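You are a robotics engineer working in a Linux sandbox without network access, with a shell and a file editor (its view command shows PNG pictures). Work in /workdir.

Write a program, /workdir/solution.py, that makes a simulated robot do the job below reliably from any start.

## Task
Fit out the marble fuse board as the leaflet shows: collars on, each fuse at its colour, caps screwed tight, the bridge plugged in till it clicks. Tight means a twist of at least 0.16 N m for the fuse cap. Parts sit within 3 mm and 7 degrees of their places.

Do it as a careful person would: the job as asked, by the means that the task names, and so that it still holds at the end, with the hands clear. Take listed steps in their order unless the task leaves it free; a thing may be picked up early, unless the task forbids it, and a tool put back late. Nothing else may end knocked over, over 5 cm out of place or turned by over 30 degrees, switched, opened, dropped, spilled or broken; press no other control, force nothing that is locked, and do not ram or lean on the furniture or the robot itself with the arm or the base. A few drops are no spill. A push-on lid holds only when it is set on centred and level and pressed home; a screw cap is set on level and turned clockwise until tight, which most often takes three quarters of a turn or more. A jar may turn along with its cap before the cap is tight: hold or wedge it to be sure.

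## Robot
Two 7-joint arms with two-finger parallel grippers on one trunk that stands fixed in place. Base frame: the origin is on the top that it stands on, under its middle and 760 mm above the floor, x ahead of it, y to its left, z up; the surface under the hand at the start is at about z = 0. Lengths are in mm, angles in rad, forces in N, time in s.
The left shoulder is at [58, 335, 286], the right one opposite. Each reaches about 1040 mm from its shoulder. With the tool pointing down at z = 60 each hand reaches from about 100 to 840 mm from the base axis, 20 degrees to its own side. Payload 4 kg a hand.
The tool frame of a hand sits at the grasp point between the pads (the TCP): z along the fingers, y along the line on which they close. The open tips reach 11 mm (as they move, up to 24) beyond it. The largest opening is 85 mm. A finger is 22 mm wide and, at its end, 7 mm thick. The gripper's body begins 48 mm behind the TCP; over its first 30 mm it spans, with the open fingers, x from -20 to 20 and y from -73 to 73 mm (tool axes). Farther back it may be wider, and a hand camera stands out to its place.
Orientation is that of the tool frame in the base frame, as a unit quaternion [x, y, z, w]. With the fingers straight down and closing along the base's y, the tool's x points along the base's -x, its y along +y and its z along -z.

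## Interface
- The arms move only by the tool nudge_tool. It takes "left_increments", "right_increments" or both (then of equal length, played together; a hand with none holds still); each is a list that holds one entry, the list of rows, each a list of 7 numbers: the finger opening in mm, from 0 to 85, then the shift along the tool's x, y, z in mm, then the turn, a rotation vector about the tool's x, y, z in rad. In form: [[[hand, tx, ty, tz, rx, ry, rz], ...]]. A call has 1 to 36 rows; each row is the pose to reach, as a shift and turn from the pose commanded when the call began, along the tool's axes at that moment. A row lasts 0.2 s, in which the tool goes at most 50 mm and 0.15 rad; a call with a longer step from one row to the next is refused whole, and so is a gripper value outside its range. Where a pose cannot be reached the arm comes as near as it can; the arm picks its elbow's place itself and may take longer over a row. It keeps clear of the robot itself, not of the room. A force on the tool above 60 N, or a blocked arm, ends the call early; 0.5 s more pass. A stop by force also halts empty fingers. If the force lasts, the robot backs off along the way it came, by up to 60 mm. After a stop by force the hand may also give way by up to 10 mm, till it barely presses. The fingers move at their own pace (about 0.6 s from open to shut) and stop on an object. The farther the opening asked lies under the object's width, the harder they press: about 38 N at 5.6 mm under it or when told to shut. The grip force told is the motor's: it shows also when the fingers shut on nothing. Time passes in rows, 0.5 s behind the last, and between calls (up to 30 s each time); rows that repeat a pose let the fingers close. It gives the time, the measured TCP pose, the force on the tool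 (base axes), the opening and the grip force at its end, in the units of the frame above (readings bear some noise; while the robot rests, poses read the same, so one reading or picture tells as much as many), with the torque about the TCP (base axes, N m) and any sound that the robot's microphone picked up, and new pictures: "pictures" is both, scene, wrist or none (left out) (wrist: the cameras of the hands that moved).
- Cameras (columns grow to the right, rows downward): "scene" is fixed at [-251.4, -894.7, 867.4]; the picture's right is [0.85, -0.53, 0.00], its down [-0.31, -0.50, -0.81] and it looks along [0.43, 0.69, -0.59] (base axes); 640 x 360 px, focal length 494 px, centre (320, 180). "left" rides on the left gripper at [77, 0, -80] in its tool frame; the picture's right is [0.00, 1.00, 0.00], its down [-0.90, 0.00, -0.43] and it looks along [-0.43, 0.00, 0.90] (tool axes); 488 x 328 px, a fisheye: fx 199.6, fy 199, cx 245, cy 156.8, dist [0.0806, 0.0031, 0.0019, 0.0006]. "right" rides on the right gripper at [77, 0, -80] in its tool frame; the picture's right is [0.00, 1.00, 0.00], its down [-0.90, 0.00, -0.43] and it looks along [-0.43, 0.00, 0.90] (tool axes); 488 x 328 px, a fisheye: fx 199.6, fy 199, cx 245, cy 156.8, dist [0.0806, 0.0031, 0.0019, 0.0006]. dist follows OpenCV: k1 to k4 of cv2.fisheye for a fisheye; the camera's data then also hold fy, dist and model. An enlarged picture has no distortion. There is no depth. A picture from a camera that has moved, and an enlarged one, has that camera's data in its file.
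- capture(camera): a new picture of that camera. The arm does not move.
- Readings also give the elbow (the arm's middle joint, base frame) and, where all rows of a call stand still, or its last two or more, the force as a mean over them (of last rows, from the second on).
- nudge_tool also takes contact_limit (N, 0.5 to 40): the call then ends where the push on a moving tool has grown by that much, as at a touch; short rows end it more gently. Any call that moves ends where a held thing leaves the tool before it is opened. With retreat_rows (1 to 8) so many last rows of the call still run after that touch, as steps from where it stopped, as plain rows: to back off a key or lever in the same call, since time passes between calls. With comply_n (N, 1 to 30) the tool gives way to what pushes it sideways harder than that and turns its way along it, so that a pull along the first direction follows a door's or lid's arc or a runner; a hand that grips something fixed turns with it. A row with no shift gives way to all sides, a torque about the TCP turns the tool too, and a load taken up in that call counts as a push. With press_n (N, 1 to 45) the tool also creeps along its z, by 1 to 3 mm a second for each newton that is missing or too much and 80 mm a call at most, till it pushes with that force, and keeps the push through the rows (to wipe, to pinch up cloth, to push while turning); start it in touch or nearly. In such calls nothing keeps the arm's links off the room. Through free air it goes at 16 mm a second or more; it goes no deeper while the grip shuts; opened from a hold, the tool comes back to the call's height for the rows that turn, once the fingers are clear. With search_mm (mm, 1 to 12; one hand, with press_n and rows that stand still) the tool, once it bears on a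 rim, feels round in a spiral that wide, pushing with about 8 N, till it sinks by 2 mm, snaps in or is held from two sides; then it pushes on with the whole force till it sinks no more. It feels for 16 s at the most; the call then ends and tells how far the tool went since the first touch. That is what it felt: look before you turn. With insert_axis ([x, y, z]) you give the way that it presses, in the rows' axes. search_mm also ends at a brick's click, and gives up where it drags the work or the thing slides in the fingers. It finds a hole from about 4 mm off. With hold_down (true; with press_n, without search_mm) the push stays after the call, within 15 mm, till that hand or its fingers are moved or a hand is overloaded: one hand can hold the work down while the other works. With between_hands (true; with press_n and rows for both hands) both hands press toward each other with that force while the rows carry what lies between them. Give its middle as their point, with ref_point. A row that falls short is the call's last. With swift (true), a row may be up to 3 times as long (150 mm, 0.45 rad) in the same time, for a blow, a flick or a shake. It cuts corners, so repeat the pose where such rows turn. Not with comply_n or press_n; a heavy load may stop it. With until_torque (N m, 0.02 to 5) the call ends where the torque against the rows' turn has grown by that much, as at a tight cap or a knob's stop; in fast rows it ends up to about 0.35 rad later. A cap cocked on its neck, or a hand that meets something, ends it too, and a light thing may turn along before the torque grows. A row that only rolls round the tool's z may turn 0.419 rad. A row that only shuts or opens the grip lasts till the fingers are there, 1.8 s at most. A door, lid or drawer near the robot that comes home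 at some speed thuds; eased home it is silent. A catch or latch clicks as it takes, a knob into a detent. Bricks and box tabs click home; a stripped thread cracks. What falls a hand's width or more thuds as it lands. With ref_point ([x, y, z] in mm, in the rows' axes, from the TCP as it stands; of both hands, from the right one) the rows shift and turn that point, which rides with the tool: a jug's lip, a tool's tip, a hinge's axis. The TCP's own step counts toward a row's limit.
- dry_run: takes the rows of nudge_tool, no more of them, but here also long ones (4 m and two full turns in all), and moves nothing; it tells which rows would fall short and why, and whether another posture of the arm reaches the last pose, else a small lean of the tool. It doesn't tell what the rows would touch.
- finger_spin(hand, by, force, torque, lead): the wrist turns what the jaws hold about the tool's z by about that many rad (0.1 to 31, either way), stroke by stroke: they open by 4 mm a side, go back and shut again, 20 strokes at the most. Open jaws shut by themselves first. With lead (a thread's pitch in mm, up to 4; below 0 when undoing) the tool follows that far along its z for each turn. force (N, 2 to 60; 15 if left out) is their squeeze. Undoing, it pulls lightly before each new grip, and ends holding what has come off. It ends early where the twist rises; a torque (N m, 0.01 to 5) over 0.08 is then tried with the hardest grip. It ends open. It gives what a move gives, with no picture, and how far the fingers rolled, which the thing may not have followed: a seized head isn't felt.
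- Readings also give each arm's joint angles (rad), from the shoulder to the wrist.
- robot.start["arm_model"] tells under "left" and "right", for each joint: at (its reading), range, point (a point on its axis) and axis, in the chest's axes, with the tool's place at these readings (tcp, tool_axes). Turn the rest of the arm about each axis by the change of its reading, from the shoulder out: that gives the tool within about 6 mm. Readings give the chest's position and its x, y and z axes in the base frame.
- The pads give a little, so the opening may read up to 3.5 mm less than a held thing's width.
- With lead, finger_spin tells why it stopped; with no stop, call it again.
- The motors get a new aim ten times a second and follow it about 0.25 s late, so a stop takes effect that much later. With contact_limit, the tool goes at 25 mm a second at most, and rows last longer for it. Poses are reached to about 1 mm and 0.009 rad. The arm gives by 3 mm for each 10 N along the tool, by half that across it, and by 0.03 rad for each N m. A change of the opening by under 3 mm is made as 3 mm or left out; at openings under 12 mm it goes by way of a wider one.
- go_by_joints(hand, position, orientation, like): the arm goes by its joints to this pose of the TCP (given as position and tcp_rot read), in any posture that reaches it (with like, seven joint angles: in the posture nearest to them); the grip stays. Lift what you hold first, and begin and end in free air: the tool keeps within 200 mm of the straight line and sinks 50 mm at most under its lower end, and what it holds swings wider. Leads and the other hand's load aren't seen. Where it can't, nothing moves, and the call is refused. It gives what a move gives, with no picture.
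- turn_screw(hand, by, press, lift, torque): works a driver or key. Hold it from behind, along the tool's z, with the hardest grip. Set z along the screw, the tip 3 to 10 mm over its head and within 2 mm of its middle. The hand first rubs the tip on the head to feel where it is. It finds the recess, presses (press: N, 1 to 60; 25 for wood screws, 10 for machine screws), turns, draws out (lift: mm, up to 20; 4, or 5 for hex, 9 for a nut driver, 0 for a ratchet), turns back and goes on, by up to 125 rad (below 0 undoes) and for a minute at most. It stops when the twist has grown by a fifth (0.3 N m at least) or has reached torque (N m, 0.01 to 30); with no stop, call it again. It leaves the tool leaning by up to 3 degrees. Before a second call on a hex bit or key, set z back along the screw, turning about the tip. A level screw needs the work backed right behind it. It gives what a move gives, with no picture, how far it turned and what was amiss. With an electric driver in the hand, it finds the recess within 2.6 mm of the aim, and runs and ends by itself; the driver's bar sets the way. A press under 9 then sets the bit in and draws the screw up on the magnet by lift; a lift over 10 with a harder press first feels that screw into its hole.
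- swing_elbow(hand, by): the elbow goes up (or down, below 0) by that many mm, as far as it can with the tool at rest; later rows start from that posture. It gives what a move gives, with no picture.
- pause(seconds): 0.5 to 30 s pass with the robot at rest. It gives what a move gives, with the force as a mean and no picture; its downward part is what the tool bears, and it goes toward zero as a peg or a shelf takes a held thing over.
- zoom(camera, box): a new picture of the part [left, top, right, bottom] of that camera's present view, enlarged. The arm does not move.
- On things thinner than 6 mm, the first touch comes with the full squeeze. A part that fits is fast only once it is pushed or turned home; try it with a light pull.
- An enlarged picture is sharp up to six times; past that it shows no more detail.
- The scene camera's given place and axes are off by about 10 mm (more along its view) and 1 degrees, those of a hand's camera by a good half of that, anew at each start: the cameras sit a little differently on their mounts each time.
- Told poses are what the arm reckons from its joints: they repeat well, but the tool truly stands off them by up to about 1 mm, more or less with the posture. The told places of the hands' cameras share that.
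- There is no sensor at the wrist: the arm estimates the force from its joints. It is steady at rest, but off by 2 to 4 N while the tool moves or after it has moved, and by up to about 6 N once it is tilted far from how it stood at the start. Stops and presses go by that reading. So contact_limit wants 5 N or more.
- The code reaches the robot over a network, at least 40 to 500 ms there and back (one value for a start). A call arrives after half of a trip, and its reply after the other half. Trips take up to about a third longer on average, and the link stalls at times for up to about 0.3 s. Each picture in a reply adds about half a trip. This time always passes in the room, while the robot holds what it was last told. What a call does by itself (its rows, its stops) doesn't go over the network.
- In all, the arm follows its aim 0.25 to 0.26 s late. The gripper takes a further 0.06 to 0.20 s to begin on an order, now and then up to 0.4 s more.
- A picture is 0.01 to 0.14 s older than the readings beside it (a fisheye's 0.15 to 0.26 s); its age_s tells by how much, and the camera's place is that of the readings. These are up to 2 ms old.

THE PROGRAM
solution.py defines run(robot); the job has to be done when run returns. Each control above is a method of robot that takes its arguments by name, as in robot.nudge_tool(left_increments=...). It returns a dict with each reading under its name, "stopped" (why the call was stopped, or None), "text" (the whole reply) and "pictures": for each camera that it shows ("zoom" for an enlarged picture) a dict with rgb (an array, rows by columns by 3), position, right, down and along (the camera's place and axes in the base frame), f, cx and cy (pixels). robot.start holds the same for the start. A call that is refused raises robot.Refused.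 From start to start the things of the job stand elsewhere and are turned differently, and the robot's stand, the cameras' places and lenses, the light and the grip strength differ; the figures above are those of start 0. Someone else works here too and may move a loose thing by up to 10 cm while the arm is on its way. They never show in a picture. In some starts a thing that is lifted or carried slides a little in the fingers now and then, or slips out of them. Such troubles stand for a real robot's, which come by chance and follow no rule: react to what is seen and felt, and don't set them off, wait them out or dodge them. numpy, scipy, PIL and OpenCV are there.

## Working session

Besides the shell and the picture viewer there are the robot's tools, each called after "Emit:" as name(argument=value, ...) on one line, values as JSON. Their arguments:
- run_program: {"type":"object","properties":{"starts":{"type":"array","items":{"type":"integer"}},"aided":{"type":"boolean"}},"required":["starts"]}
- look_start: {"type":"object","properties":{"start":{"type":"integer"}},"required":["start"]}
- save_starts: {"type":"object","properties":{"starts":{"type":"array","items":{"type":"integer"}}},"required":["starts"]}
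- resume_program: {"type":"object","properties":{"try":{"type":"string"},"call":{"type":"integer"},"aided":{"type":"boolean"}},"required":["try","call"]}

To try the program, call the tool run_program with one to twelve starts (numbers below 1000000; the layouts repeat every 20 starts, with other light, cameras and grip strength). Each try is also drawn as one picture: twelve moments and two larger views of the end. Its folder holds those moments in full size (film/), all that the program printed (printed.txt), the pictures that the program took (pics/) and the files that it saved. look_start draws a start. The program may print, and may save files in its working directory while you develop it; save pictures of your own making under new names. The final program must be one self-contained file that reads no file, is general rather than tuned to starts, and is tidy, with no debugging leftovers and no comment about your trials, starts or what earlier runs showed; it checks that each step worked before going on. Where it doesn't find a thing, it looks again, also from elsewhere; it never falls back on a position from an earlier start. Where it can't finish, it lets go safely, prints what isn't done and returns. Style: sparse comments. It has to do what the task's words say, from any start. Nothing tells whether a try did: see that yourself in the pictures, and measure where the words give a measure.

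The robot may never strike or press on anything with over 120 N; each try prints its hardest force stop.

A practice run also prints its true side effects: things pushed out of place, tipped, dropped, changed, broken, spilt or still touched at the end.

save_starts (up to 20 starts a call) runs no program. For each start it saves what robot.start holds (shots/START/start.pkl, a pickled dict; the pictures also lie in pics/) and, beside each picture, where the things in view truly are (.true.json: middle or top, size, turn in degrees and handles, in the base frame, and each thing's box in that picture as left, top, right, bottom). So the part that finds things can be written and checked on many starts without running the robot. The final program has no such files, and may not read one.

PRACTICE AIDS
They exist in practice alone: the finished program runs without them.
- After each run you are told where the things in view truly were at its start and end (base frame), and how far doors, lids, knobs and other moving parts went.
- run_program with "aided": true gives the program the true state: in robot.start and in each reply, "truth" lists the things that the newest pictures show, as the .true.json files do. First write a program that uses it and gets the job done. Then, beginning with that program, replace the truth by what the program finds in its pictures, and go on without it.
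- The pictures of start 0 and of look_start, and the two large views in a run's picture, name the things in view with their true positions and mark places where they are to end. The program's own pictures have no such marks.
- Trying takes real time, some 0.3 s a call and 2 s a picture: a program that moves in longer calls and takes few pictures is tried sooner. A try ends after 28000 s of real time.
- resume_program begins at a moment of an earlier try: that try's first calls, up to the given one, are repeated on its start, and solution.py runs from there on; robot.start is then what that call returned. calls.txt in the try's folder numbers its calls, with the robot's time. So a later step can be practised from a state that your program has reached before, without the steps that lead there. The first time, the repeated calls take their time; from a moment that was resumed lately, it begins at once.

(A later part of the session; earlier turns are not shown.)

```bash
cd /workdir; sed -n 1,300p src/g_job.py
```

```text
# ---------------------------------------------------------------- the job

@dataclasses.dataclass(eq=False)
class Slot:
    """A part's place on the board; the heights of its foot clear above it, set down and home; how far it may stand proud."""
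    name: str
    kind: str
    place: tuple
    clear: float
    rest: float
    home: float
    proud: float = 3.5

    def seat(self, height):
        return shift(*self.place, height)


SLOTS = [*[Slot(f'collar on the {colour} socket', 'collar', at, 66, 36, 36, 9) for colour, at in SOCKETS.items()],
         *[Slot(f'{colour} fuse', f'{colour} fuse', at, 63, 28, 28) for colour, at in SOCKETS.items()],
         *[Slot(f'cap on the {colour} socket', 'cap', at, 85, 59, 48) for colour, at in SOCKETS.items()],
         Slot('bridge', 'bridge', PLUG, 47, 24, 24, 7)]
HELD = {**MODELS, 'collar': Solid(tube(DARK, (0, 18), 24.8, bore=18.4))}
PITCH = 3.66
TWIST = 0.32
ATTEMPTS = 8
OUTLOOKS = {hand: np.array([305.0, 280 * SIDE[hand], 0]) for hand in HANDS}
EVERY_YAW = np.arange(24) * np.pi / 12


def canonical(kind, pose):
    """The same part at the same place: a collar with its upper face up, a round part with its y axis level."""
    if kind == 'collar' and pose[2, 2] < 0:
        pose = pose @ shift(z=18) @ turn(X * np.pi)
    if kind != 'bridge' and abs(pose[2, 2]) < 0.998:
        pose = pose @ turn(Z * np.arctan2(pose[2, 1], pose[2, 0]))
    return pose


class Job:
    def __init__(self, robot):
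        self.rig = Rig(robot)
        self.scene = Scene([(ARM_BASE, shift(*at)) for at in [(0, 0), *[arm.shoulder[:2] for arm in self.rig.arms.values()]]])
        self.planner = Planner(self.rig, self.scene)
        self.done, self.entered, self.false = [], [], []
        self.changed = self.snaps = None

    def run(self):
        try:
            if self.persist('finding the board', self.begin):
                all(self.persist(slot.name, functools.partial(self.fill, slot)) for slot in SLOTS)
        finally:
            self.end()

    def persist(self, name, step):
        for attempt in range(ATTEMPTS):
            try:
                if attempt:
                    self.withdraw()
                step()
                return True
            except Trouble as trouble:
                print(f'{name}: {trouble}')
                if self.rig.load:
                    self.rig.load.failures += 1
        return False

    def fill(self, slot):
        if slot in self.entered and slot not in self.scene.fitted and not self.rig.load:
            self.inspect(slot)
        if slot not in self.scene.fitted:
            if self.rig.load and self.rig.load.failures > 2:
                self.put_down()
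            if not self.rig.load:
                self.fetch(slot)
            if not from_top(self.rig.load.hold):
                self.pass_over(slot)
            self.insert(slot)
        if slot.kind == 'cap':
            self.screw(slot)
        if slot.kind == 'bridge' and self.rig.snaps == self.snaps:
            self.press_home(slot)
        self.done.append(slot)

    def end(self):
        for step in (self.withdraw, self.put_down, self.withdraw, *[functools.partial(self.park, hand) for hand in HANDS]):
            try:
                step()
            except Trouble as trouble:
                print(f'clearing the hands: {trouble}')
        left = [slot.name for slot in SLOTS if slot not in self.done]
        print('Not done: ' + ', '.join(left) if left else 'The fuse board is fitted out.')

    # ------------------------------------------------------------ getting about

    @property
    def level(self):
        """The height at which a hand and its load pass over everything that belongs to the job."""
        tops = [apply(pose, solid.edges[:, :3])[:, 2].max() for solid, pose in self.scene.things()]
        return max([60.0, *tops]) + 26 + 25 * min(self.rig.knocks, 3)

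    def travel(self, stance):
        """Takes a hand to its stance or, where that lies under the level, straight above it."""
        rig, hand, arm = self.rig, stance.hand, self.rig.arms[stance.hand]
        path, joints = self.planner.route(stance, self.level)
        rows = paced(path, 44.0)
        own = arm.follow(rig.joints(hand), np.r_[rows, paced([path[-1], stance.pose], 44.0)])
        swivel = arm.swivel(own)
        if (arm.room(own).min() > min(0.15, arm.room(rig.joints(hand)) - 0.03) and np.abs(swivel).max() < 1.1
                and abs(swivel[-1] - arm.swivel(stance.q)[0]) < 0.6):
            try:
                rig.play(hand, rows)
                return
            except FellShort:
                path, joints = self.planner.route(stance, self.level)
        for stage in arm.stages(joints):
            rig.by_joints(hand, path[stage], joints[stage])
        rig.line(hand, path[-1])

    def park(self, hand):
        home = self.planner.homes[hand]
        if not self.rig.is_at(hand, home.pose, 20):
            self.travel(home)

    def go(self, stance):
        """Takes a hand to its stance, or above it, with the other hand out of the way."""
        if not np.isfinite(stance.cost):
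            raise Trouble('no posture of the arm leaves enough room')
        self.park(OTHER[stance.hand])
        self.travel(stance)

    def withdraw(self):
        """Lets go of what is not a load, and lifts both hands."""
        rig = self.rig
        for hand in HANDS:
            if not rig.holds(hand) and rig.opening[hand] < rig.width(hand) - 1 and rig.width(hand) > 7:
                rig.fingers(hand, rig.width(hand) + 10)
        if norm(rig.pose('left')[:3, 3] - rig.pose('right')[:3, 3]) < 120:
            hand = OTHER[rig.load.hand] if rig.load else 'left'
            rig.line(hand, rig.pose(hand) @ shift(z=-80))
        for hand in HANDS:
            rig.rise(hand, self.level)

    # ------------------------------------------------------------ looking

    def begin(self):
        stances = [self.planner.overlook(hand, OUTLOOKS[hand], 405, np.arange(-0.6, 0.7, 0.15)) for hand in HANDS]
        for stance in stances:
            self.travel(stance)
        self.find_board([self.look(hand, (320, 0, 0), 210) for hand in HANDS])
        for stance in stances:
            self.calibrate(stance.hand)
            self.travel(stance)
            self.take_stock(stance.hand, OUTLOOKS[stance.hand], 250)

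    def find_board(self, views=()):
        """Finds the board in the views, or else from one place after another above the table."""
        scene, hand = self.scene, self.rig.load.hand if self.rig.load else None
        board = find_board(views, scene.robot)
        for spot in ((300, 0), (300, 150), (300, -150), (380, 0), (220, 0)):
            if board is not None:
                break
            looker = hand or HANDS[spot[1] < 0]
            self.go(self.planner.overlook(looker, spot, 380, EVERY_YAW))
            board = find_board([self.look(looker, (*spot, 0), 220)], scene.robot)
        if board is None:
            raise Trouble('the board is not to be seen')
        scene.board = levelled(board)
        scene.note_free()

    def calibrate(self, hand):
        """Fits the camera's place on the tool to views of the board from two heights and two sides."""
        rig, scene, camera = self.rig, self.scene, self.rig.cameras[hand]
        middle = scene.board[:3, 3]
        poses, views = np.array([shift(*middle[:2], 215) @ downward(yaw) for yaw in EVERY_YAW]), []
        for _ in range(2):
            self.go(self.planner.best(hand, poses))
            views.append(rig.look(hand, middle, 150))
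            poses = poses[apart(rig.pose(hand), poses)[1] > 2.2]
        rig.line(hand, shift(z=-85) @ rig.pose(hand), step=35.0)
        views.append(rig.look(hand, middle, 140))
        camera.mount, boards = camera.told, []
        for view in views:
            boards.append(find_board([view], scene.robot, boards[-1] if boards else scene.board))
            if boards[-1] is None:
                raise Trouble('the board is not to be seen')
        shown = [(view, *view.surface(BOARD, board, scene.robot, 40)) for view, board in zip(views, boards)]
        camera.white = np.median(np.concatenate([v.colours(pixels[stuff == WHITE]) for v, pixels, stuff, _ in shown]), 0)
        board = reconcile(views, boards)
        for reach in (8, 4):
            board, _ = fit(BOARD, board, views, scene.robot, (6, 6, 0.3, 0.002, 0.002, 0.05), reach=reach, mount_doubt=MOUNT_DOUBT)
        if min(fit(BOARD, board, [view], scene.robot, np.full(6, 1e-4), reach=1.5)[1] for view in views) < 0.5:
            camera.mount = camera.told
            raise Trouble('the views of the board do not agree')
        scene.board = levelled(board)

    def look(self, hand, point, half):
        view, load = self.rig.look(hand, point, half), self.rig.load
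        if load:
            view.hands.append((HELD[load.kind], self.rig.pose(load.hand) @ load.hold))
        return view

    def follow_board(self, view, others=()):
        """The board's pose as the view shows it, or None if it is no longer about where it was."""
        scene = self.scene
        others = [*scene.things(board=False), *others]
        for reach in (4, 15):
            pose, support = fit(BOARD, scene.board, [view], others, (reach, reach, 0.8, 0.004, 0.004, reach / 130), reach=reach)
            if support > 0.42 and view.likeness(BOARD, pose, others, 40) > 0.5:
                scene.board = levelled(pose)
                return pose
        return None

    def board_in(self, view, others=()):
        pose = self.follow_board(view, others)
        if pose is None:
            self.withdraw()
            self.find_board()
            raise Trouble('the board was not where it had been')
        return pose

    def wanted(self, kind):
        taken = sum(slot.kind == kind for slot in self.scene.fitted) + bool(self.rig.load and self.rig.load.kind == kind)
        return sum(slot.kind == kind for slot in SLOTS) - taken

    def take_stock(self, hand, spot, half, kinds=MODELS):
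        """Brings the plates and the loose parts up to date, as far as a look at the spot shows them."""
        scene, view = self.scene, self.look(hand, spot, half)
        for support, (solid, pose) in find_plates(view, [(BOARD, scene.board), *scene.robot]):
            if support > 0.3:
                scene.plates = [p for p in scene.plates if norm((p[1] - pose)[:3, 3]) > 140] + [(solid, pose)]
        search = Search(view, scene)
        hints = search.parts([kind for kind in kinds if self.wanted(kind)])
        covered = [part for part in scene.loose if part.kind in kinds and search.covers(part)]
        hints += [part for part in covered if all(norm(part.middle - hint.middle) > 15 for hint in hints)]
        scene.loose = [part for part in scene.loose if part not in covered]
        seen = [self.examine(hand, hint, hints) for hint in hints if all(norm(hint.middle - place) > 15 for place in self.false)]
        parts, scene.loose = scene.loose + [part for part in seen if part], []
        for part in sorted(parts, key=lambda part: -part.score):
            if len(self.candidates(part.kind)) < self.wanted(part.kind) and all(norm(part.middle - p.middle) > 22 for p in scene.loose):
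                scene.loose.append(part)
        scene.note_free(view)

    def survey(self, spot, kind, closely):
        """Looks down on the spot from high up and, if the kind does not show, at the places around it one by one."""
        hand = HANDS[int(spot[1] < 0)]
        spot = np.clip([*spot[:2], 0], (200, -430, 0), (380, 430, 0))
        yaws = EVERY_YAW[6:19] if closely > 1 else np.arange(-0.9, 1, 0.15)
        self.go(self.planner.overlook(hand, spot, 405, yaws))
        if abs(spot[1] - self.scene.board[1, 3]) < 330 and self.follow_board(self.look(hand, self.scene.board[:3, 3], 170)) is None:
            self.find_board()
            self.go(self.planner.overlook(hand, spot, 405, yaws))
        self.take_stock(hand, spot, 250)
        for x, y in itertools.product((0, -150, 150), repeat=2) if closely else ():
            if self.candidates(kind):
                return
            self.take_stock(hand, spot + (x, y, 0), 120, [kind])

    def candidates(self, kind):
        return sorted((part for part in self.scene.loose if part.kind == kind), key=lambda part: -part.score)

    def examine(self, hand, part, others):
        """Looks closely at a loose part from where the hand is; the part as it now shows, or None."""
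        view = self.look(hand, part.middle, 70)
        search = Search(view, self.scene, [(p.solid, p.pose) for p in others if norm(p.middle - part.middle) > 60])
        seen = [search.settle(p.kind, p.pose) for p in [part, *search.parts([part.kind], part.middle, 30)[:2]]]
        seen.append(search.refit(part))
        return max((p for p in seen if p.score > 0.4 and norm(p.middle - part.middle) < 26), key=lambda p: p.score, default=None)

    # ------------------------------------------------------------ taking a part

    def choose(self, slot):
        """A loose part for the slot, with the stance and the grip to take it in."""
        rounds = [(spot, closely) for closely in range(3) for spot in (*OUTLOOKS.values(), self.scene.board[:3, 3])]
        if self.changed is not None:
            spot, self.changed = self.changed, None
            self.survey(spot, slot.kind, 1)
        for spot, closely in [(None, 0), *rounds]:
            if spot is not None:
                self.survey(spot, slot.kind, closely)
            plans = []
            for part in self.candidates(slot.kind):
                part.pose = canonical(part.kind, part.pose)
                plan = self.planner.taking(part, self.scene.board @ slot.seat(slot.rest))
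                plans += [(part, *plan)] if plan else []
                if plan and plan[0].cost < 2.5:
                    break
            if plans:
                return min(plans, key=lambda plan: plan[1].cost)
        raise Trouble('no such part is to be found within reach')

    def fetch(self, slot):
        rig = self.rig
        part, stance, grip = self.choose(slot)
        for _ in range(4):
            rig.opening[stance.hand] = grip.opening
            self.go(stance)
            hand, before = stance.hand, part
            self.changed = before.middle
```

```bash
cd /workdir; sed -n 300,600p src/g_job.py
```

```text
            self.changed = before.middle
            self.scene.loose.remove(before)
            part = self.examine(hand, before, self.scene.loose)
            if part is None:
                if before.score < 0.5:
                    self.false.append(before.middle)
                raise Trouble('the part is not where it was')
            self.scene.loose.append(part)
            part.pose = canonical(part.kind, part.pose)
            plan = self.planner.taking(part, self.scene.board @ slot.seat(slot.rest))
            if plan is None:
                raise Trouble('there is no room to take the part')
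            stance, grip = plan
            far, angle = apart(shift(z=rig.pose(hand)[2, 3] - stance.pose[2, 3]) @ stance.pose, rig.pose(hand))
            if stance.hand == hand and far < 45 and angle < 0.9:
                break
        try:
            self.take(part, stance, grip)
        except Trouble:
            self.planner.shunned.append((stance.hand, stance.pose))
            raise
        self.changed = None

    def take(self, part, stance, grip):
        rig, hand = self.rig, stance.hand
        rig.opening[hand] = grip.opening
        above = shift(z=rig.pose(hand)[2, 3] - stance.pose[2, 3]) @ stance.pose
        if not rig.is_at(hand, above, 12):
            self.go(stance)
        if abs(rig.width(hand) - grip.opening) > 3.5:
            rig.fingers(hand, grip.opening)
        if not rig.reaches(stance, stance.pose):
            raise Trouble('the arm cannot get down to the part')
        top = max(apply(p.pose, p.solid.edges[:, :3])[:, 2].max() for p in self.scene.loose if norm(p.middle - part.middle) < 60)
        rise = top + 8 - rig.lowest(hand, stance.pose)
        rig.line(hand, *[shift(z=z) @ stance.pose for z in (max(rise, rig.pose(hand)[2, 3] - stance.pose[2, 3] - 10), rise)])
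        rig.feel(hand, stance.pose)
        if not rig.is_at(hand, stance.pose, 3.5):
            raise Trouble('the fingers touched something on the way down')
        width = rig.fingers(hand, 0)
        if abs(width - grip.width) > 4.5:
            rig.fingers(hand, grip.opening)
            raise Trouble('the fingers did not close on the part')
        hold = inv(rig.pose(hand)) @ stance.pose @ inv(grip.pose)
        rig.load = Load(hand, part.kind, hold, width, stance.pose @ inv(grip.pose))
        self.scene.loose.remove(part)
        if rig.feel(hand, shift(z=12) @ rig.pose(hand), force=16.0):
            rig.load = None
            raise Trouble('the part does not come free')

    def see_load(self, views):
        """Fits the held part's pose in the fingers, where it may have slid or turned."""
        load, tool = self.rig.load, self.rig.pose(self.rig.load.hand)
        solid, given = HELD[load.kind], tool @ load.hold
        bare = [copy.copy(view) for view in views]
        for view in bare:
            view.hands = view.hands[:len(HANDS)]

        def attempt(slide, twist, doubt, trust):
            start = shift(z=-slide) @ nudged(tool @ shift(z=15), np.r_[0, 0, 0, Y * twist]) @ given
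            pose, support = fit(solid, start, bare, [], (doubt, 1, doubt, 0.012, doubt / 90, 0.01), axes=tool, reach=2 + doubt)
            return trust * np.sqrt(support * np.mean([view.likeness(solid, pose, []) for view in bare])), pose

        tries = [attempt(0, 0, 2, 1.0), attempt(0, 0, 5, 0.93), attempt(6, 0, 4, 0.9)]
        if max(score for score, _ in tries) < 0.55:
            tries += [attempt(slide, twist, 6, 0.85) for slide in (0, 7, 14) for twist in (-0.5, -0.25, 0, 0.25, 0.5)]
        score, pose = max(tries, key=lambda t: t[0])
        if score < 0.4:
            load.failures += 1
            raise Trouble('the part does not lie in the fingers as it should')
        load.hold = inv(tool) @ pose

    def pass_over(self, slot):
        """Passes a part that was not taken from its top to the other hand, which takes it so."""
        rig, load = self.rig, self.rig.load
        giver, taker = load.hand, OTHER[load.hand]
        plan = self.planner.meeting(giver, load.kind, load.hold, load.width, self.scene.board @ slot.seat(slot.rest), rig.joints(giver))
        if plan is None:
            load.failures += 2
            raise Trouble('the other hand cannot take the part over')
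        giving, taking, grip = plan
        try:
            self.go(giving)
            rig.opening[taker] = grip.opening
            back = taking.pose @ shift(z=-85)
            self.travel(Stance(taker, back, rig.arms[taker].adapt(taking.q, back), taking.cost))
            middle = apply(rig.pose(giver) @ load.hold, MODELS[load.kind].middle)
            self.see_load([self.look(hand, middle, 50) for hand in HANDS])
            goal = rig.pose(giver) @ load.hold @ grip.pose
            if not rig.reaches(taking, goal):
                raise Trouble('the hands cannot meet')
            rig.line(taker, goal @ shift(z=-70), goal @ shift(z=-32))
            rig.feel(taker, goal)
            if not rig.is_at(taker, goal, 4):
                raise Trouble('the taking hand touched something')
            width = rig.fingers(taker, 0)
            if abs(width - grip.width) > 4.5:
                raise Trouble('the taking hand did not close on the part')
        except Trouble:
            self.planner.shunned += [(giver, giving.pose), (taker, taking.pose)]
            raise
        upright = shift(*load.origin[:2, 3], self.scene.ground(load.origin[None, :3, 3])[0])
        rig.load = Load(taker, load.kind, inv(rig.pose(taker)) @ goal @ inv(grip.pose), width, upright)
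        rig.fingers(giver, load.width + 12)
        rig.line(giver, rig.pose(giver) @ shift(z=-75))
        self.park(giver)

    def put_down(self):
        """Sets a held part on a bare place near where it was taken, the same way up."""
        rig, load = self.rig, self.rig.load
        if not load:
            return
        solid = MODELS[load.kind]
        foot = np.r_[apply(load.origin, solid.middle)[:2], apply(load.origin, solid.edges[:, :3])[:, 2].min()]
        poses = np.array([turn(Z * yaw) for yaw in EVERY_YAW]) @ shift(*-foot) @ load.origin @ inv(load.hold)
        spots = [*itertools.islice(self.scene.bare_spots(foot, solid.radius + 14), 0, 30, 3), foot]
        stances = [self.planner.best(load.hand, shift(*spot + 4 * Z) @ poses, 0.01 * norm(spot - foot) + 4 * (spot is foot),
                                     openings=(load.width, load.width + 10)) for spot in spots]
        stance = min(stances, key=lambda stance: stance.cost)
        if np.isfinite(stance.cost):
            self.go(stance)
        pose = rig.pose(load.hand)
        rig.feel(load.hand, shift(z=-rig.lowest(load.hand, pose) - 2) @ pose)
        self.release()
        self.changed = pose[:3, 3]
        self.withdraw()

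    def release(self):
        load, self.rig.load = self.rig.load, None
        self.rig.fingers(load.hand, self.rig.width(load.hand) + 10)

    # ------------------------------------------------------------ fitting a part

    def aim(self, slot):
        """Looks at the load and the board together; the tool's pose in which the part rests in its slot."""
        rig, load = self.rig, self.rig.load
        part, seat = rig.pose(load.hand) @ load.hold, self.scene.board @ slot.seat(slot.rest)
        view = self.look(load.hand, (apply(part, MODELS[load.kind].middle) + seat[:3, 3]) / 2, 85)
        self.see_load([view])
        view.hands[-1] = HELD[load.kind], rig.pose(load.hand) @ load.hold
        place = self.board_in(view) @ slot.seat(slot.rest)
        part = rig.pose(load.hand) @ load.hold
        if load.kind == 'bridge':
            seats = shift(*place[:3, 3]) @ turn(rotvec(self.scene.board)) @ spins(load.kind)
            return seats[apart(part, seats)[1].argmin()] @ inv(load.hold)
        tilt = np.cross(part[:3, 2], Z)
        return shift(*place[:3, 3]) @ turn(unit(tilt) * np.arcsin(norm(tilt))) @ shift(*-part[:3, 3]) @ rig.pose(load.hand)

    def insert(self, slot):
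        rig, load, hand = self.rig, self.rig.load, self.rig.load.hand
        self.changed = self.scene.board[:3, 3]
        for _ in range(3):
            stance = self.planner.setting(hand, load.kind, load.hold, load.width, self.scene.board @ slot.seat(slot.rest))
            self.go(stance)
            goal = self.aim(slot)
            if apart(goal, stance.pose)[1] < 0.12:
                break
        if not rig.reaches(stance, goal):
            self.planner.shunned.append((hand, stance.pose))
            raise Trouble('the arm cannot get down to the board')
        above = shift(z=slot.clear - slot.rest)
        for _ in range(3):
            rig.line(hand, shift(z=max(rig.pose(hand)[2, 3] - goal[2, 3] - 8, above[2, 3])) @ goal, above @ goal)
            goal = self.aim(slot)
            if rig.is_at(hand, above @ goal, 3.5):
                break
        self.snaps = rig.snaps
        rig.feel(hand, above @ goal, shift(z=-4) @ goal)
        if rig.pose(hand)[2, 3] - goal[2, 3] > slot.proud:
            rig.press(hand, 20 if load.kind == 'bridge' else 10, search_mm=5)
        if rig.pose(hand)[2, 3] - goal[2, 3] > slot.proud + 1.5 and rig.snaps == self.snaps:
            self.planner.shunned.append((hand, stance.pose))
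            raise Trouble('the part does not go into its place')
        if load.kind == 'bridge' and rig.snaps == self.snaps:
            rig.press(hand, 32)
        self.entered.append(slot)
        self.release()
        rig.rise(hand, slot.rest + MODELS[slot.kind].high[2] + 12)
        if slot.kind == 'bridge' and rig.snaps > self.snaps:
            self.scene.fitted[slot] = slot.kind, slot.seat(slot.home)
        elif self.height_in(hand, slot, slot.rest) is None:
            raise Trouble('the part does not show in its place')
        self.changed = None

    def press_home(self, slot):
        """Pushes on the top of the bridge with shut fingers until it clicks."""
        rig = self.rig
        tips = slot.seat(slot.home + MODELS[slot.kind].high[2] + 8) @ spins('cap')
        poses = np.concatenate([self.scene.board @ tips @ downward(0, lean) @ shift(z=-tip_reach(0)) for lean in (0, 0.2, -0.2)])
        stance = min((self.planner.best(hand, poses, 40 * (1 + poses[:, 2, 2]), openings=(0,)) for hand in HANDS),
                     key=lambda stance: stance.cost)
        hand, board = stance.hand, self.scene.board
        rig.opening[hand] = 40.0
        self.go(stance)
        if self.height_in(hand, slot, slot.home) is None:
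            raise Trouble('the bridge is not in its socket')
        goal = self.scene.board @ inv(board) @ stance.pose
        rig.fingers(hand, 0)
        rig.line(hand, shift(z=15) @ goal)
        rig.feel(hand, shift(z=-12) @ goal)
        rig.press(hand, 45)
        if rig.snaps == self.snaps:
            rig.rows(hand, [[0, *-z * rig.pose(hand)[2, :3], 0, 0, 0] for z in (1, 2, 3, 3)])
        rig.rise(hand, self.level + 15)
        if rig.snaps == self.snaps:
            self.planner.shunned.append((hand, stance.pose))
            raise Trouble('the bridge does not click')

    def fit_in(self, hand, slot, heights):
        """Looks at the slot; the score and the pose on the board of its part, as fitted from each of the heights."""
        scene, solid = self.scene, HELD[slot.kind]
        scene.fitted.pop(slot, None)
        view = self.look(hand, apply(scene.board, np.r_[slot.place, slot.rest + 10]), 80)
        board = self.board_in(view, [(solid, scene.board @ slot.seat(heights[0]))])
        others, found = scene.things(), []
        for height in heights:
            pose, support = fit(solid, board @ slot.seat(height), [view], others, (1.5, 1.5, 3, 0.03, 0.03, 0.02), reach=3.5)
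            found.append((np.sqrt(support * view.likeness(solid, pose, others)), inv(board) @ pose))
        return found

    def height_in(self, hand, slot, *heights):
        """The height of the part if it stands straight in the slot, about as high as expected; it then counts as fitted."""
        found = self.fit_in(hand, slot, [*heights, slot.rest + 9, slot.rest + 15])
        score, pose = max(found[:len(heights)], key=lambda f: f[0])
        if score < max(0.54, max(s for s, _ in found) - 0.1) or pose[2, 3] > slot.rest + 4:
            return None
        if norm(pose[:2, 3] - slot.place) > 3.5 or pose[2, 2] < np.cos(0.14):
            return None
        height = float(np.clip(pose[2, 3], slot.home, slot.rest))
        self.scene.fitted[slot] = slot.kind, slot.seat(height)
        return height

    def inspect(self, slot):
        """Looks again, from another side, at a slot over which a part was let go."""
        spot = apply(self.scene.board, np.r_[slot.place, 0])
        hand = HANDS[int(spot[1] < 0)]
        yaws = np.roll(EVERY_YAW, 8 * self.entered.count(slot))[:10]
        self.go(self.planner.best(hand, [shift(*spot[:2], 150) @ downward(yaw) for yaw in yaws]))
        self.entered.append(slot)
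        if self.height_in(hand, slot, *np.unique([slot.home, (slot.home + slot.rest) / 2, slot.rest])) is None:
            score, pose = max(self.fit_in(hand, slot, slot.rest + np.array([7, 14, 21])), key=lambda f: f[0])
            if score > 0.54:
                self.scene.loose.append(Part(slot.kind, self.scene.board @ pose, score))
                self.changed = None

    def screw(self, slot):
        """Runs the cap down its thread until the twist shows that it is tight."""
        rig, scene = self.rig, self.scene
        width = GRIPS['cap'][0][0]

        def grasp(height):
            return scene.board @ slot.seat(height + 15 + tip_reach(width)) @ downward(0)

        def cap_height():
            height = self.height_in(hand, slot, *np.linspace(slot.home, slot.rest, 3))
            if height is None:
                raise Trouble('the cap is not on its socket')
            return height

        busy = min(HANDS, key=lambda hand: norm((rig.pose(hand) - scene.board)[:3, 3]))
        stance = self.planner.turning(grasp(slot.rest), busy)
        hand = stance.hand
        rig.opening[hand] = width + 11
        self.go(stance)
        height = cap_height()
        goal = shift(*grasp(height)[:3, 3] - stance.pose[:3, 3]) @ stance.pose
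        rig.line(hand, shift(z=28) @ goal)
        rig.feel(hand, goal)
        if not rig.is_at(hand, goal, 3.5):
            raise Trouble('the fingers touched something on the way down to the cap')
        rig.call('finger_spin', hand=hand, by=float(2 * np.pi * (height - slot.home) / PITCH + 8), force=25, torque=TWIST, lead=PITCH)
        tight = 'twist' in (rig.state['stopped'] or '')
        rig.opening[hand] = rig.width(hand)
        rig.rise(hand, slot.rest + MODELS['cap'].high[2] + 6)
        if cap_height() > slot.home + 2.5 or not tight:
            raise Trouble('the cap is not down and tight yet')


def run(robot):
    Job(robot).run()
```

```bash
cd /workdir; cat dev/rec.py dev/hooks.py dev/ed.py /tmp/loads.py; ls /tmp/loads_*; ls; ls runs* 2>/dev/null | tail -20
```

```text
import pickle,sys,glob,os,re,time
os.environ['OMP_NUM_THREADS']=os.environ['OPENBLAS_NUM_THREADS']='1'
def load_prog(path=None):
    if path: exec(compile(open(path).read(),path,'exec'),globals())
    else:
        for n in 'a_head b_solid b_things b_colours c_see c_find d_arm e_rig f_plan g_job'.split():
            exec(compile(open(f'/workdir/src/{n}.py').read(),f'/workdir/src/{n}.py','exec'),globals())
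    np.set_printoptions(suppress=True,precision=2,linewidth=200)
def rundir(n): return sorted(glob.glob('/workdir/runs/*_start%s'%n))[-1] if '_' not in str(n) else '/workdir/runs/'+n
def records(n):
    f=open(rundir(n)+'/calls.pkl','rb'); start=pickle.load(f); R=[]
    while True:
        try: R.append(pickle.load(f))
        except EOFError: return start,R
def pose_of(r,h):
    T=shift(*r[h+'_position']); T[:3,:3]=Rotation.from_quat(r[h+'_tcp_rot']).as_matrix(); return T
def mont(ims,cols,out='/workdir/pics/m.png',sc=1):
    ims=[cv2.resize(i,None,fx=sc,fy=sc,interpolation=cv2.INTER_AREA if sc<1 else cv2.INTER_CUBIC) for i in ims]
    H=max(i.shape[0] for i in ims); W=max(i.shape[1] for i in ims)
    M=np.zeros(((len(ims)+cols-1)//cols*H,cols*W,3),np.uint8)
    for k,i in enumerate(ims): M[k//cols*H:k//cols*H+i.shape[0],k%cols*W:k%cols*W+i.shape[1]]=i
    cv2.imwrite(out,M[...,::-1])
def line(k,rec,arms,prev):
    name,kw,r,st,real=rec
    where='<'.join(s.split(':')[0] for s in st if s.split(':')[0] not in('call','rows','play','line','in_reach','persist','<genexpr>','run','<listcomp>','<module>','fill'))[:38]
    if isinstance(r,str): return '%3d %s %s REFUSED %s'%(k,name,where,r)
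    hs=[h for h in HANDS if h+'_increments' in kw or kw.get('hand')==h or kw.get('camera')==h]
    out='%3d %5.1f %-5s %-38s'%(k,r.get('t',0) or 0,name[:5],where)
    if name=='zoom': return out+hs[0][0]
    if name=='dry_run': return out+r['text'][-150:].replace('\n',' ')
    for h in hs:
        q=np.array(r[h+'_joint angles']); n=len(kw[h+'_increments'][0]) if h+'_increments' in kw else 0
        out+=' %s n%d %s w%.0f F%s Tz%.2f sw%.2f'%(h[0],n,np.round(r[h+'_position']).astype(int),r[h+'_width'],np.round(r[h+'_force']).astype(int),r[h+'_torque'][2],float(np.ravel(arms[h].swivel(q))[0]))
        if VERB: out+=' q%s'%q.round(1)
    ex=[l for l in r['text'].split('\n') if re.search('heard|short|stopped|rolled|since the first|strokes|elbow went',l)]
    return out+' '+' | '.join(e[:110] for e in ex)
VERB=False
def show(n,a=0,b=9999,pat=None):
    start,R=records(n); arms={h:Arm(start,h) for h in HANDS}
    for k in range(a,min(b,len(R))):
        l=line(k,R[k],arms,None)
        if not pat or re.search(pat,l): print(l)
def zooms(n,ks,cols=4,sc=.8):
    start,R=records(n); ims=[]
    for k in ks:
        if R[k][0]=='zoom':
            im=R[k][2]['pictures']['zoom']['rgb'].copy(); cv2.putText(im,str(k),(5,25),0,.9,(255,255,0),2); ims.append(im)
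    mont(ims,cols,sc=sc)
class Stop(BaseException): pass
class Replay:
    class Refused(Exception): pass
    def __init__(s,n,upto=9999): s.start,s.R=records(n); s.k=0; s.upto=upto; s.truth=s.start.get('truth')
    def __getattr__(s,name):
        def call(**kw):
            if s.k>=min(s.upto,len(s.R)): raise Stop()
            rec=s.R[s.k]
            if rec[0]!=name: print('DIVERGED at',s.k,name,rec[0]); raise Stop()
            s.k+=1
            if isinstance(rec[2],str): raise s.Refused(rec[2])
            s.truth=rec[2].get('truth') or s.truth
            return rec[2]
        return call
def replay(n,upto=9999):
    rb=Replay(n,upto); j=Job(rb); j.end=lambda:None
    try: j.run()
    except Stop: pass
    return j,rb
def draw(v,things,others=(),sc=1.5):
    im=cv2.resize(np.clip(v.rgb*200/v.camera.white,0,255).astype(np.uint8),None,fx=sc,fy=sc,interpolation=cv2.INTER_CUBIC)
    for solid,pose in things:
        e=Edges(v,solid,pose,[o for o in others if o[1] is not pose],1.5)
        if not e.count: continue
        off,w=e.match(pose,0.3)
        for p,ww in zip(e.start,w): cv2.circle(im,tuple(((p+.5)*sc*16-8).astype(int)),20,(0,255,255) if ww>0.4 else (255,0,255),-1,cv2.LINE_AA,4)
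    return im
def true_board(truth):
    t=[t for t in truth if t['name']=='marble fuse board']
    return shift(*t[0]['centre'][:2],0)@turn(Z*np.radians(t[0]['yaw'])) if t else None
KIND={'socket collar':'collar','fuse cap':'cap','two pin bridge':'bridge','green fuse':'green fuse','red fuse':'red fuse','blue fuse':'blue fuse'}
if __name__=='__main__':
    load_prog(); VERB='-v' in sys.argv; a=[x for x in sys.argv[1:] if x!='-v']
    show(a[0],int(a[1]) if len(a)>1 else 0,int(a[2]) if len(a)>2 else 9999,a[3] if len(a)>3 else None)


# ---- development recorder
import pickle as _pickle, time as _time, sys as _sys, traceback as _tb, os as _os
class _Recorder:
    def __init__(s, robot):
        s._r = robot; s.start = robot.start; s.Refused = robot.Refused; s._f = open('calls.pkl', 'wb'); s._t0 = _time.time(); s._t = 0
        _pickle.dump(robot.start, s._f); s._f.flush()
    def __getattr__(s, name):
        def call(**kw):
            if s._t > _LIMIT or _time.time() - s._t0 > _REAL: raise SystemExit('time limit')
            fr = _sys._getframe(1); st = []
            while fr is not None and len(st) < 9:
                st.append('%s:%d' % (fr.f_code.co_name, fr.f_lineno)); fr = fr.f_back
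            try: r = getattr(s._r, name)(**kw)
            except s._r.Refused as e:
                _pickle.dump((name, kw, str(e), st, _time.time() - s._t0), s._f); s._f.flush(); raise
            s._t = r.get('t', s._t) or s._t
            _pickle.dump((name, kw, r, st, _time.time() - s._t0), s._f); s._f.flush()
            return r
        return call
_run = run
def run(robot):
    rec = _Recorder(robot)
    open('program.py', 'w').write(_SOURCE)
    try: _run(rec)
    except SystemExit as e: print('ABORT', e)
    print('sim time %.0f real %.0f' % (rec._t, _time.time() - rec._t0))
def sub(p,a,b):
    s=open(p).read(); assert s.count(a)==1,(p,a,s.count(a)); open(p,'w').write(s.replace(a,b))
def cut(p,a,z,b):
    s=open(p).read(); assert s.count(a)==1,(p,a,s.count(a)); i=s.index(a); j=s.index(z,i); open(p,'w').write(s[:i]+b+s[j:])
F,P,R,J,A,S,M=['/workdir/'+x for x in('src/c_find.py','src/f_plan.py','src/e_rig.py','src/g_job.py','src/d_arm.py','src/c_see.py','dev/mock.py')]
exec(open('/workdir/dev/rec.py').read().split("if __name__")[0])
n=sys.argv[1]
load_prog(rundir(n)+'/program.py')
log=[]
sl=Job.see_load
def see_load(s,views):
    load=s.rig.load; h0=load.hold.copy(); ok=True
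    try: sl(s,views)
    except Trouble: ok=False; raise
    finally:
        tr=[t for t in s.rig.robot.truth if KIND.get(t['name'])==load.kind]; T=s.rig.pose(load.hand); mid=apply(T@load.hold,MODELS[load.kind].middle)
        t=min(tr,key=lambda t:norm(mid-t['centre'])) if tr else None
        vs=[]
        for v in views:
            v=copy.copy(v); vs.append(dict(rgb=np.clip(v.rgb,0,255).astype(np.float16),f=v.f,centre=v.centre,tool=v.tool,mount=v.camera.mount,white=v.camera.white,hands=[(round(s.rig.width(h)),s.rig.pose(h)) for h in HANDS]))
        log.append(dict(n=n,k=s.rig.robot.k-1,kind=load.kind,tool=T,before=h0,after=load.hold.copy(),ok=ok,truth=t,views=vs,width=s.rig.width(load.hand),board=s.scene.board))
Job.see_load=see_load
j,rb=replay(n)
pickle.dump(log,open('/tmp/loads_%s.pkl'%n,'wb'))
/tmp/loads_202.pkl
/tmp/loads_204.pkl
/tmp/loads_205.pkl
/tmp/loads_206.pkl
/tmp/loads_208.pkl
/tmp/loads_209.pkl
/tmp/loads_210.pkl
/tmp/loads_211.pkl
/tmp/loads_213.pkl
/tmp/loads_214.pkl
/tmp/loads_216.pkl
/tmp/loads_217.pkl
dev
pics
runs
shots
solution.py
src
start0
summ.py
010_start104
010_start107
010_start109
010_start112
010_start113
010_start115
010_start118
010_start119
011_start202
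011_start204
011_start205
011_start206
011_start208
011_start209
011_start210
011_start211
011_start213
011_start214
011_start216
011_start217
```

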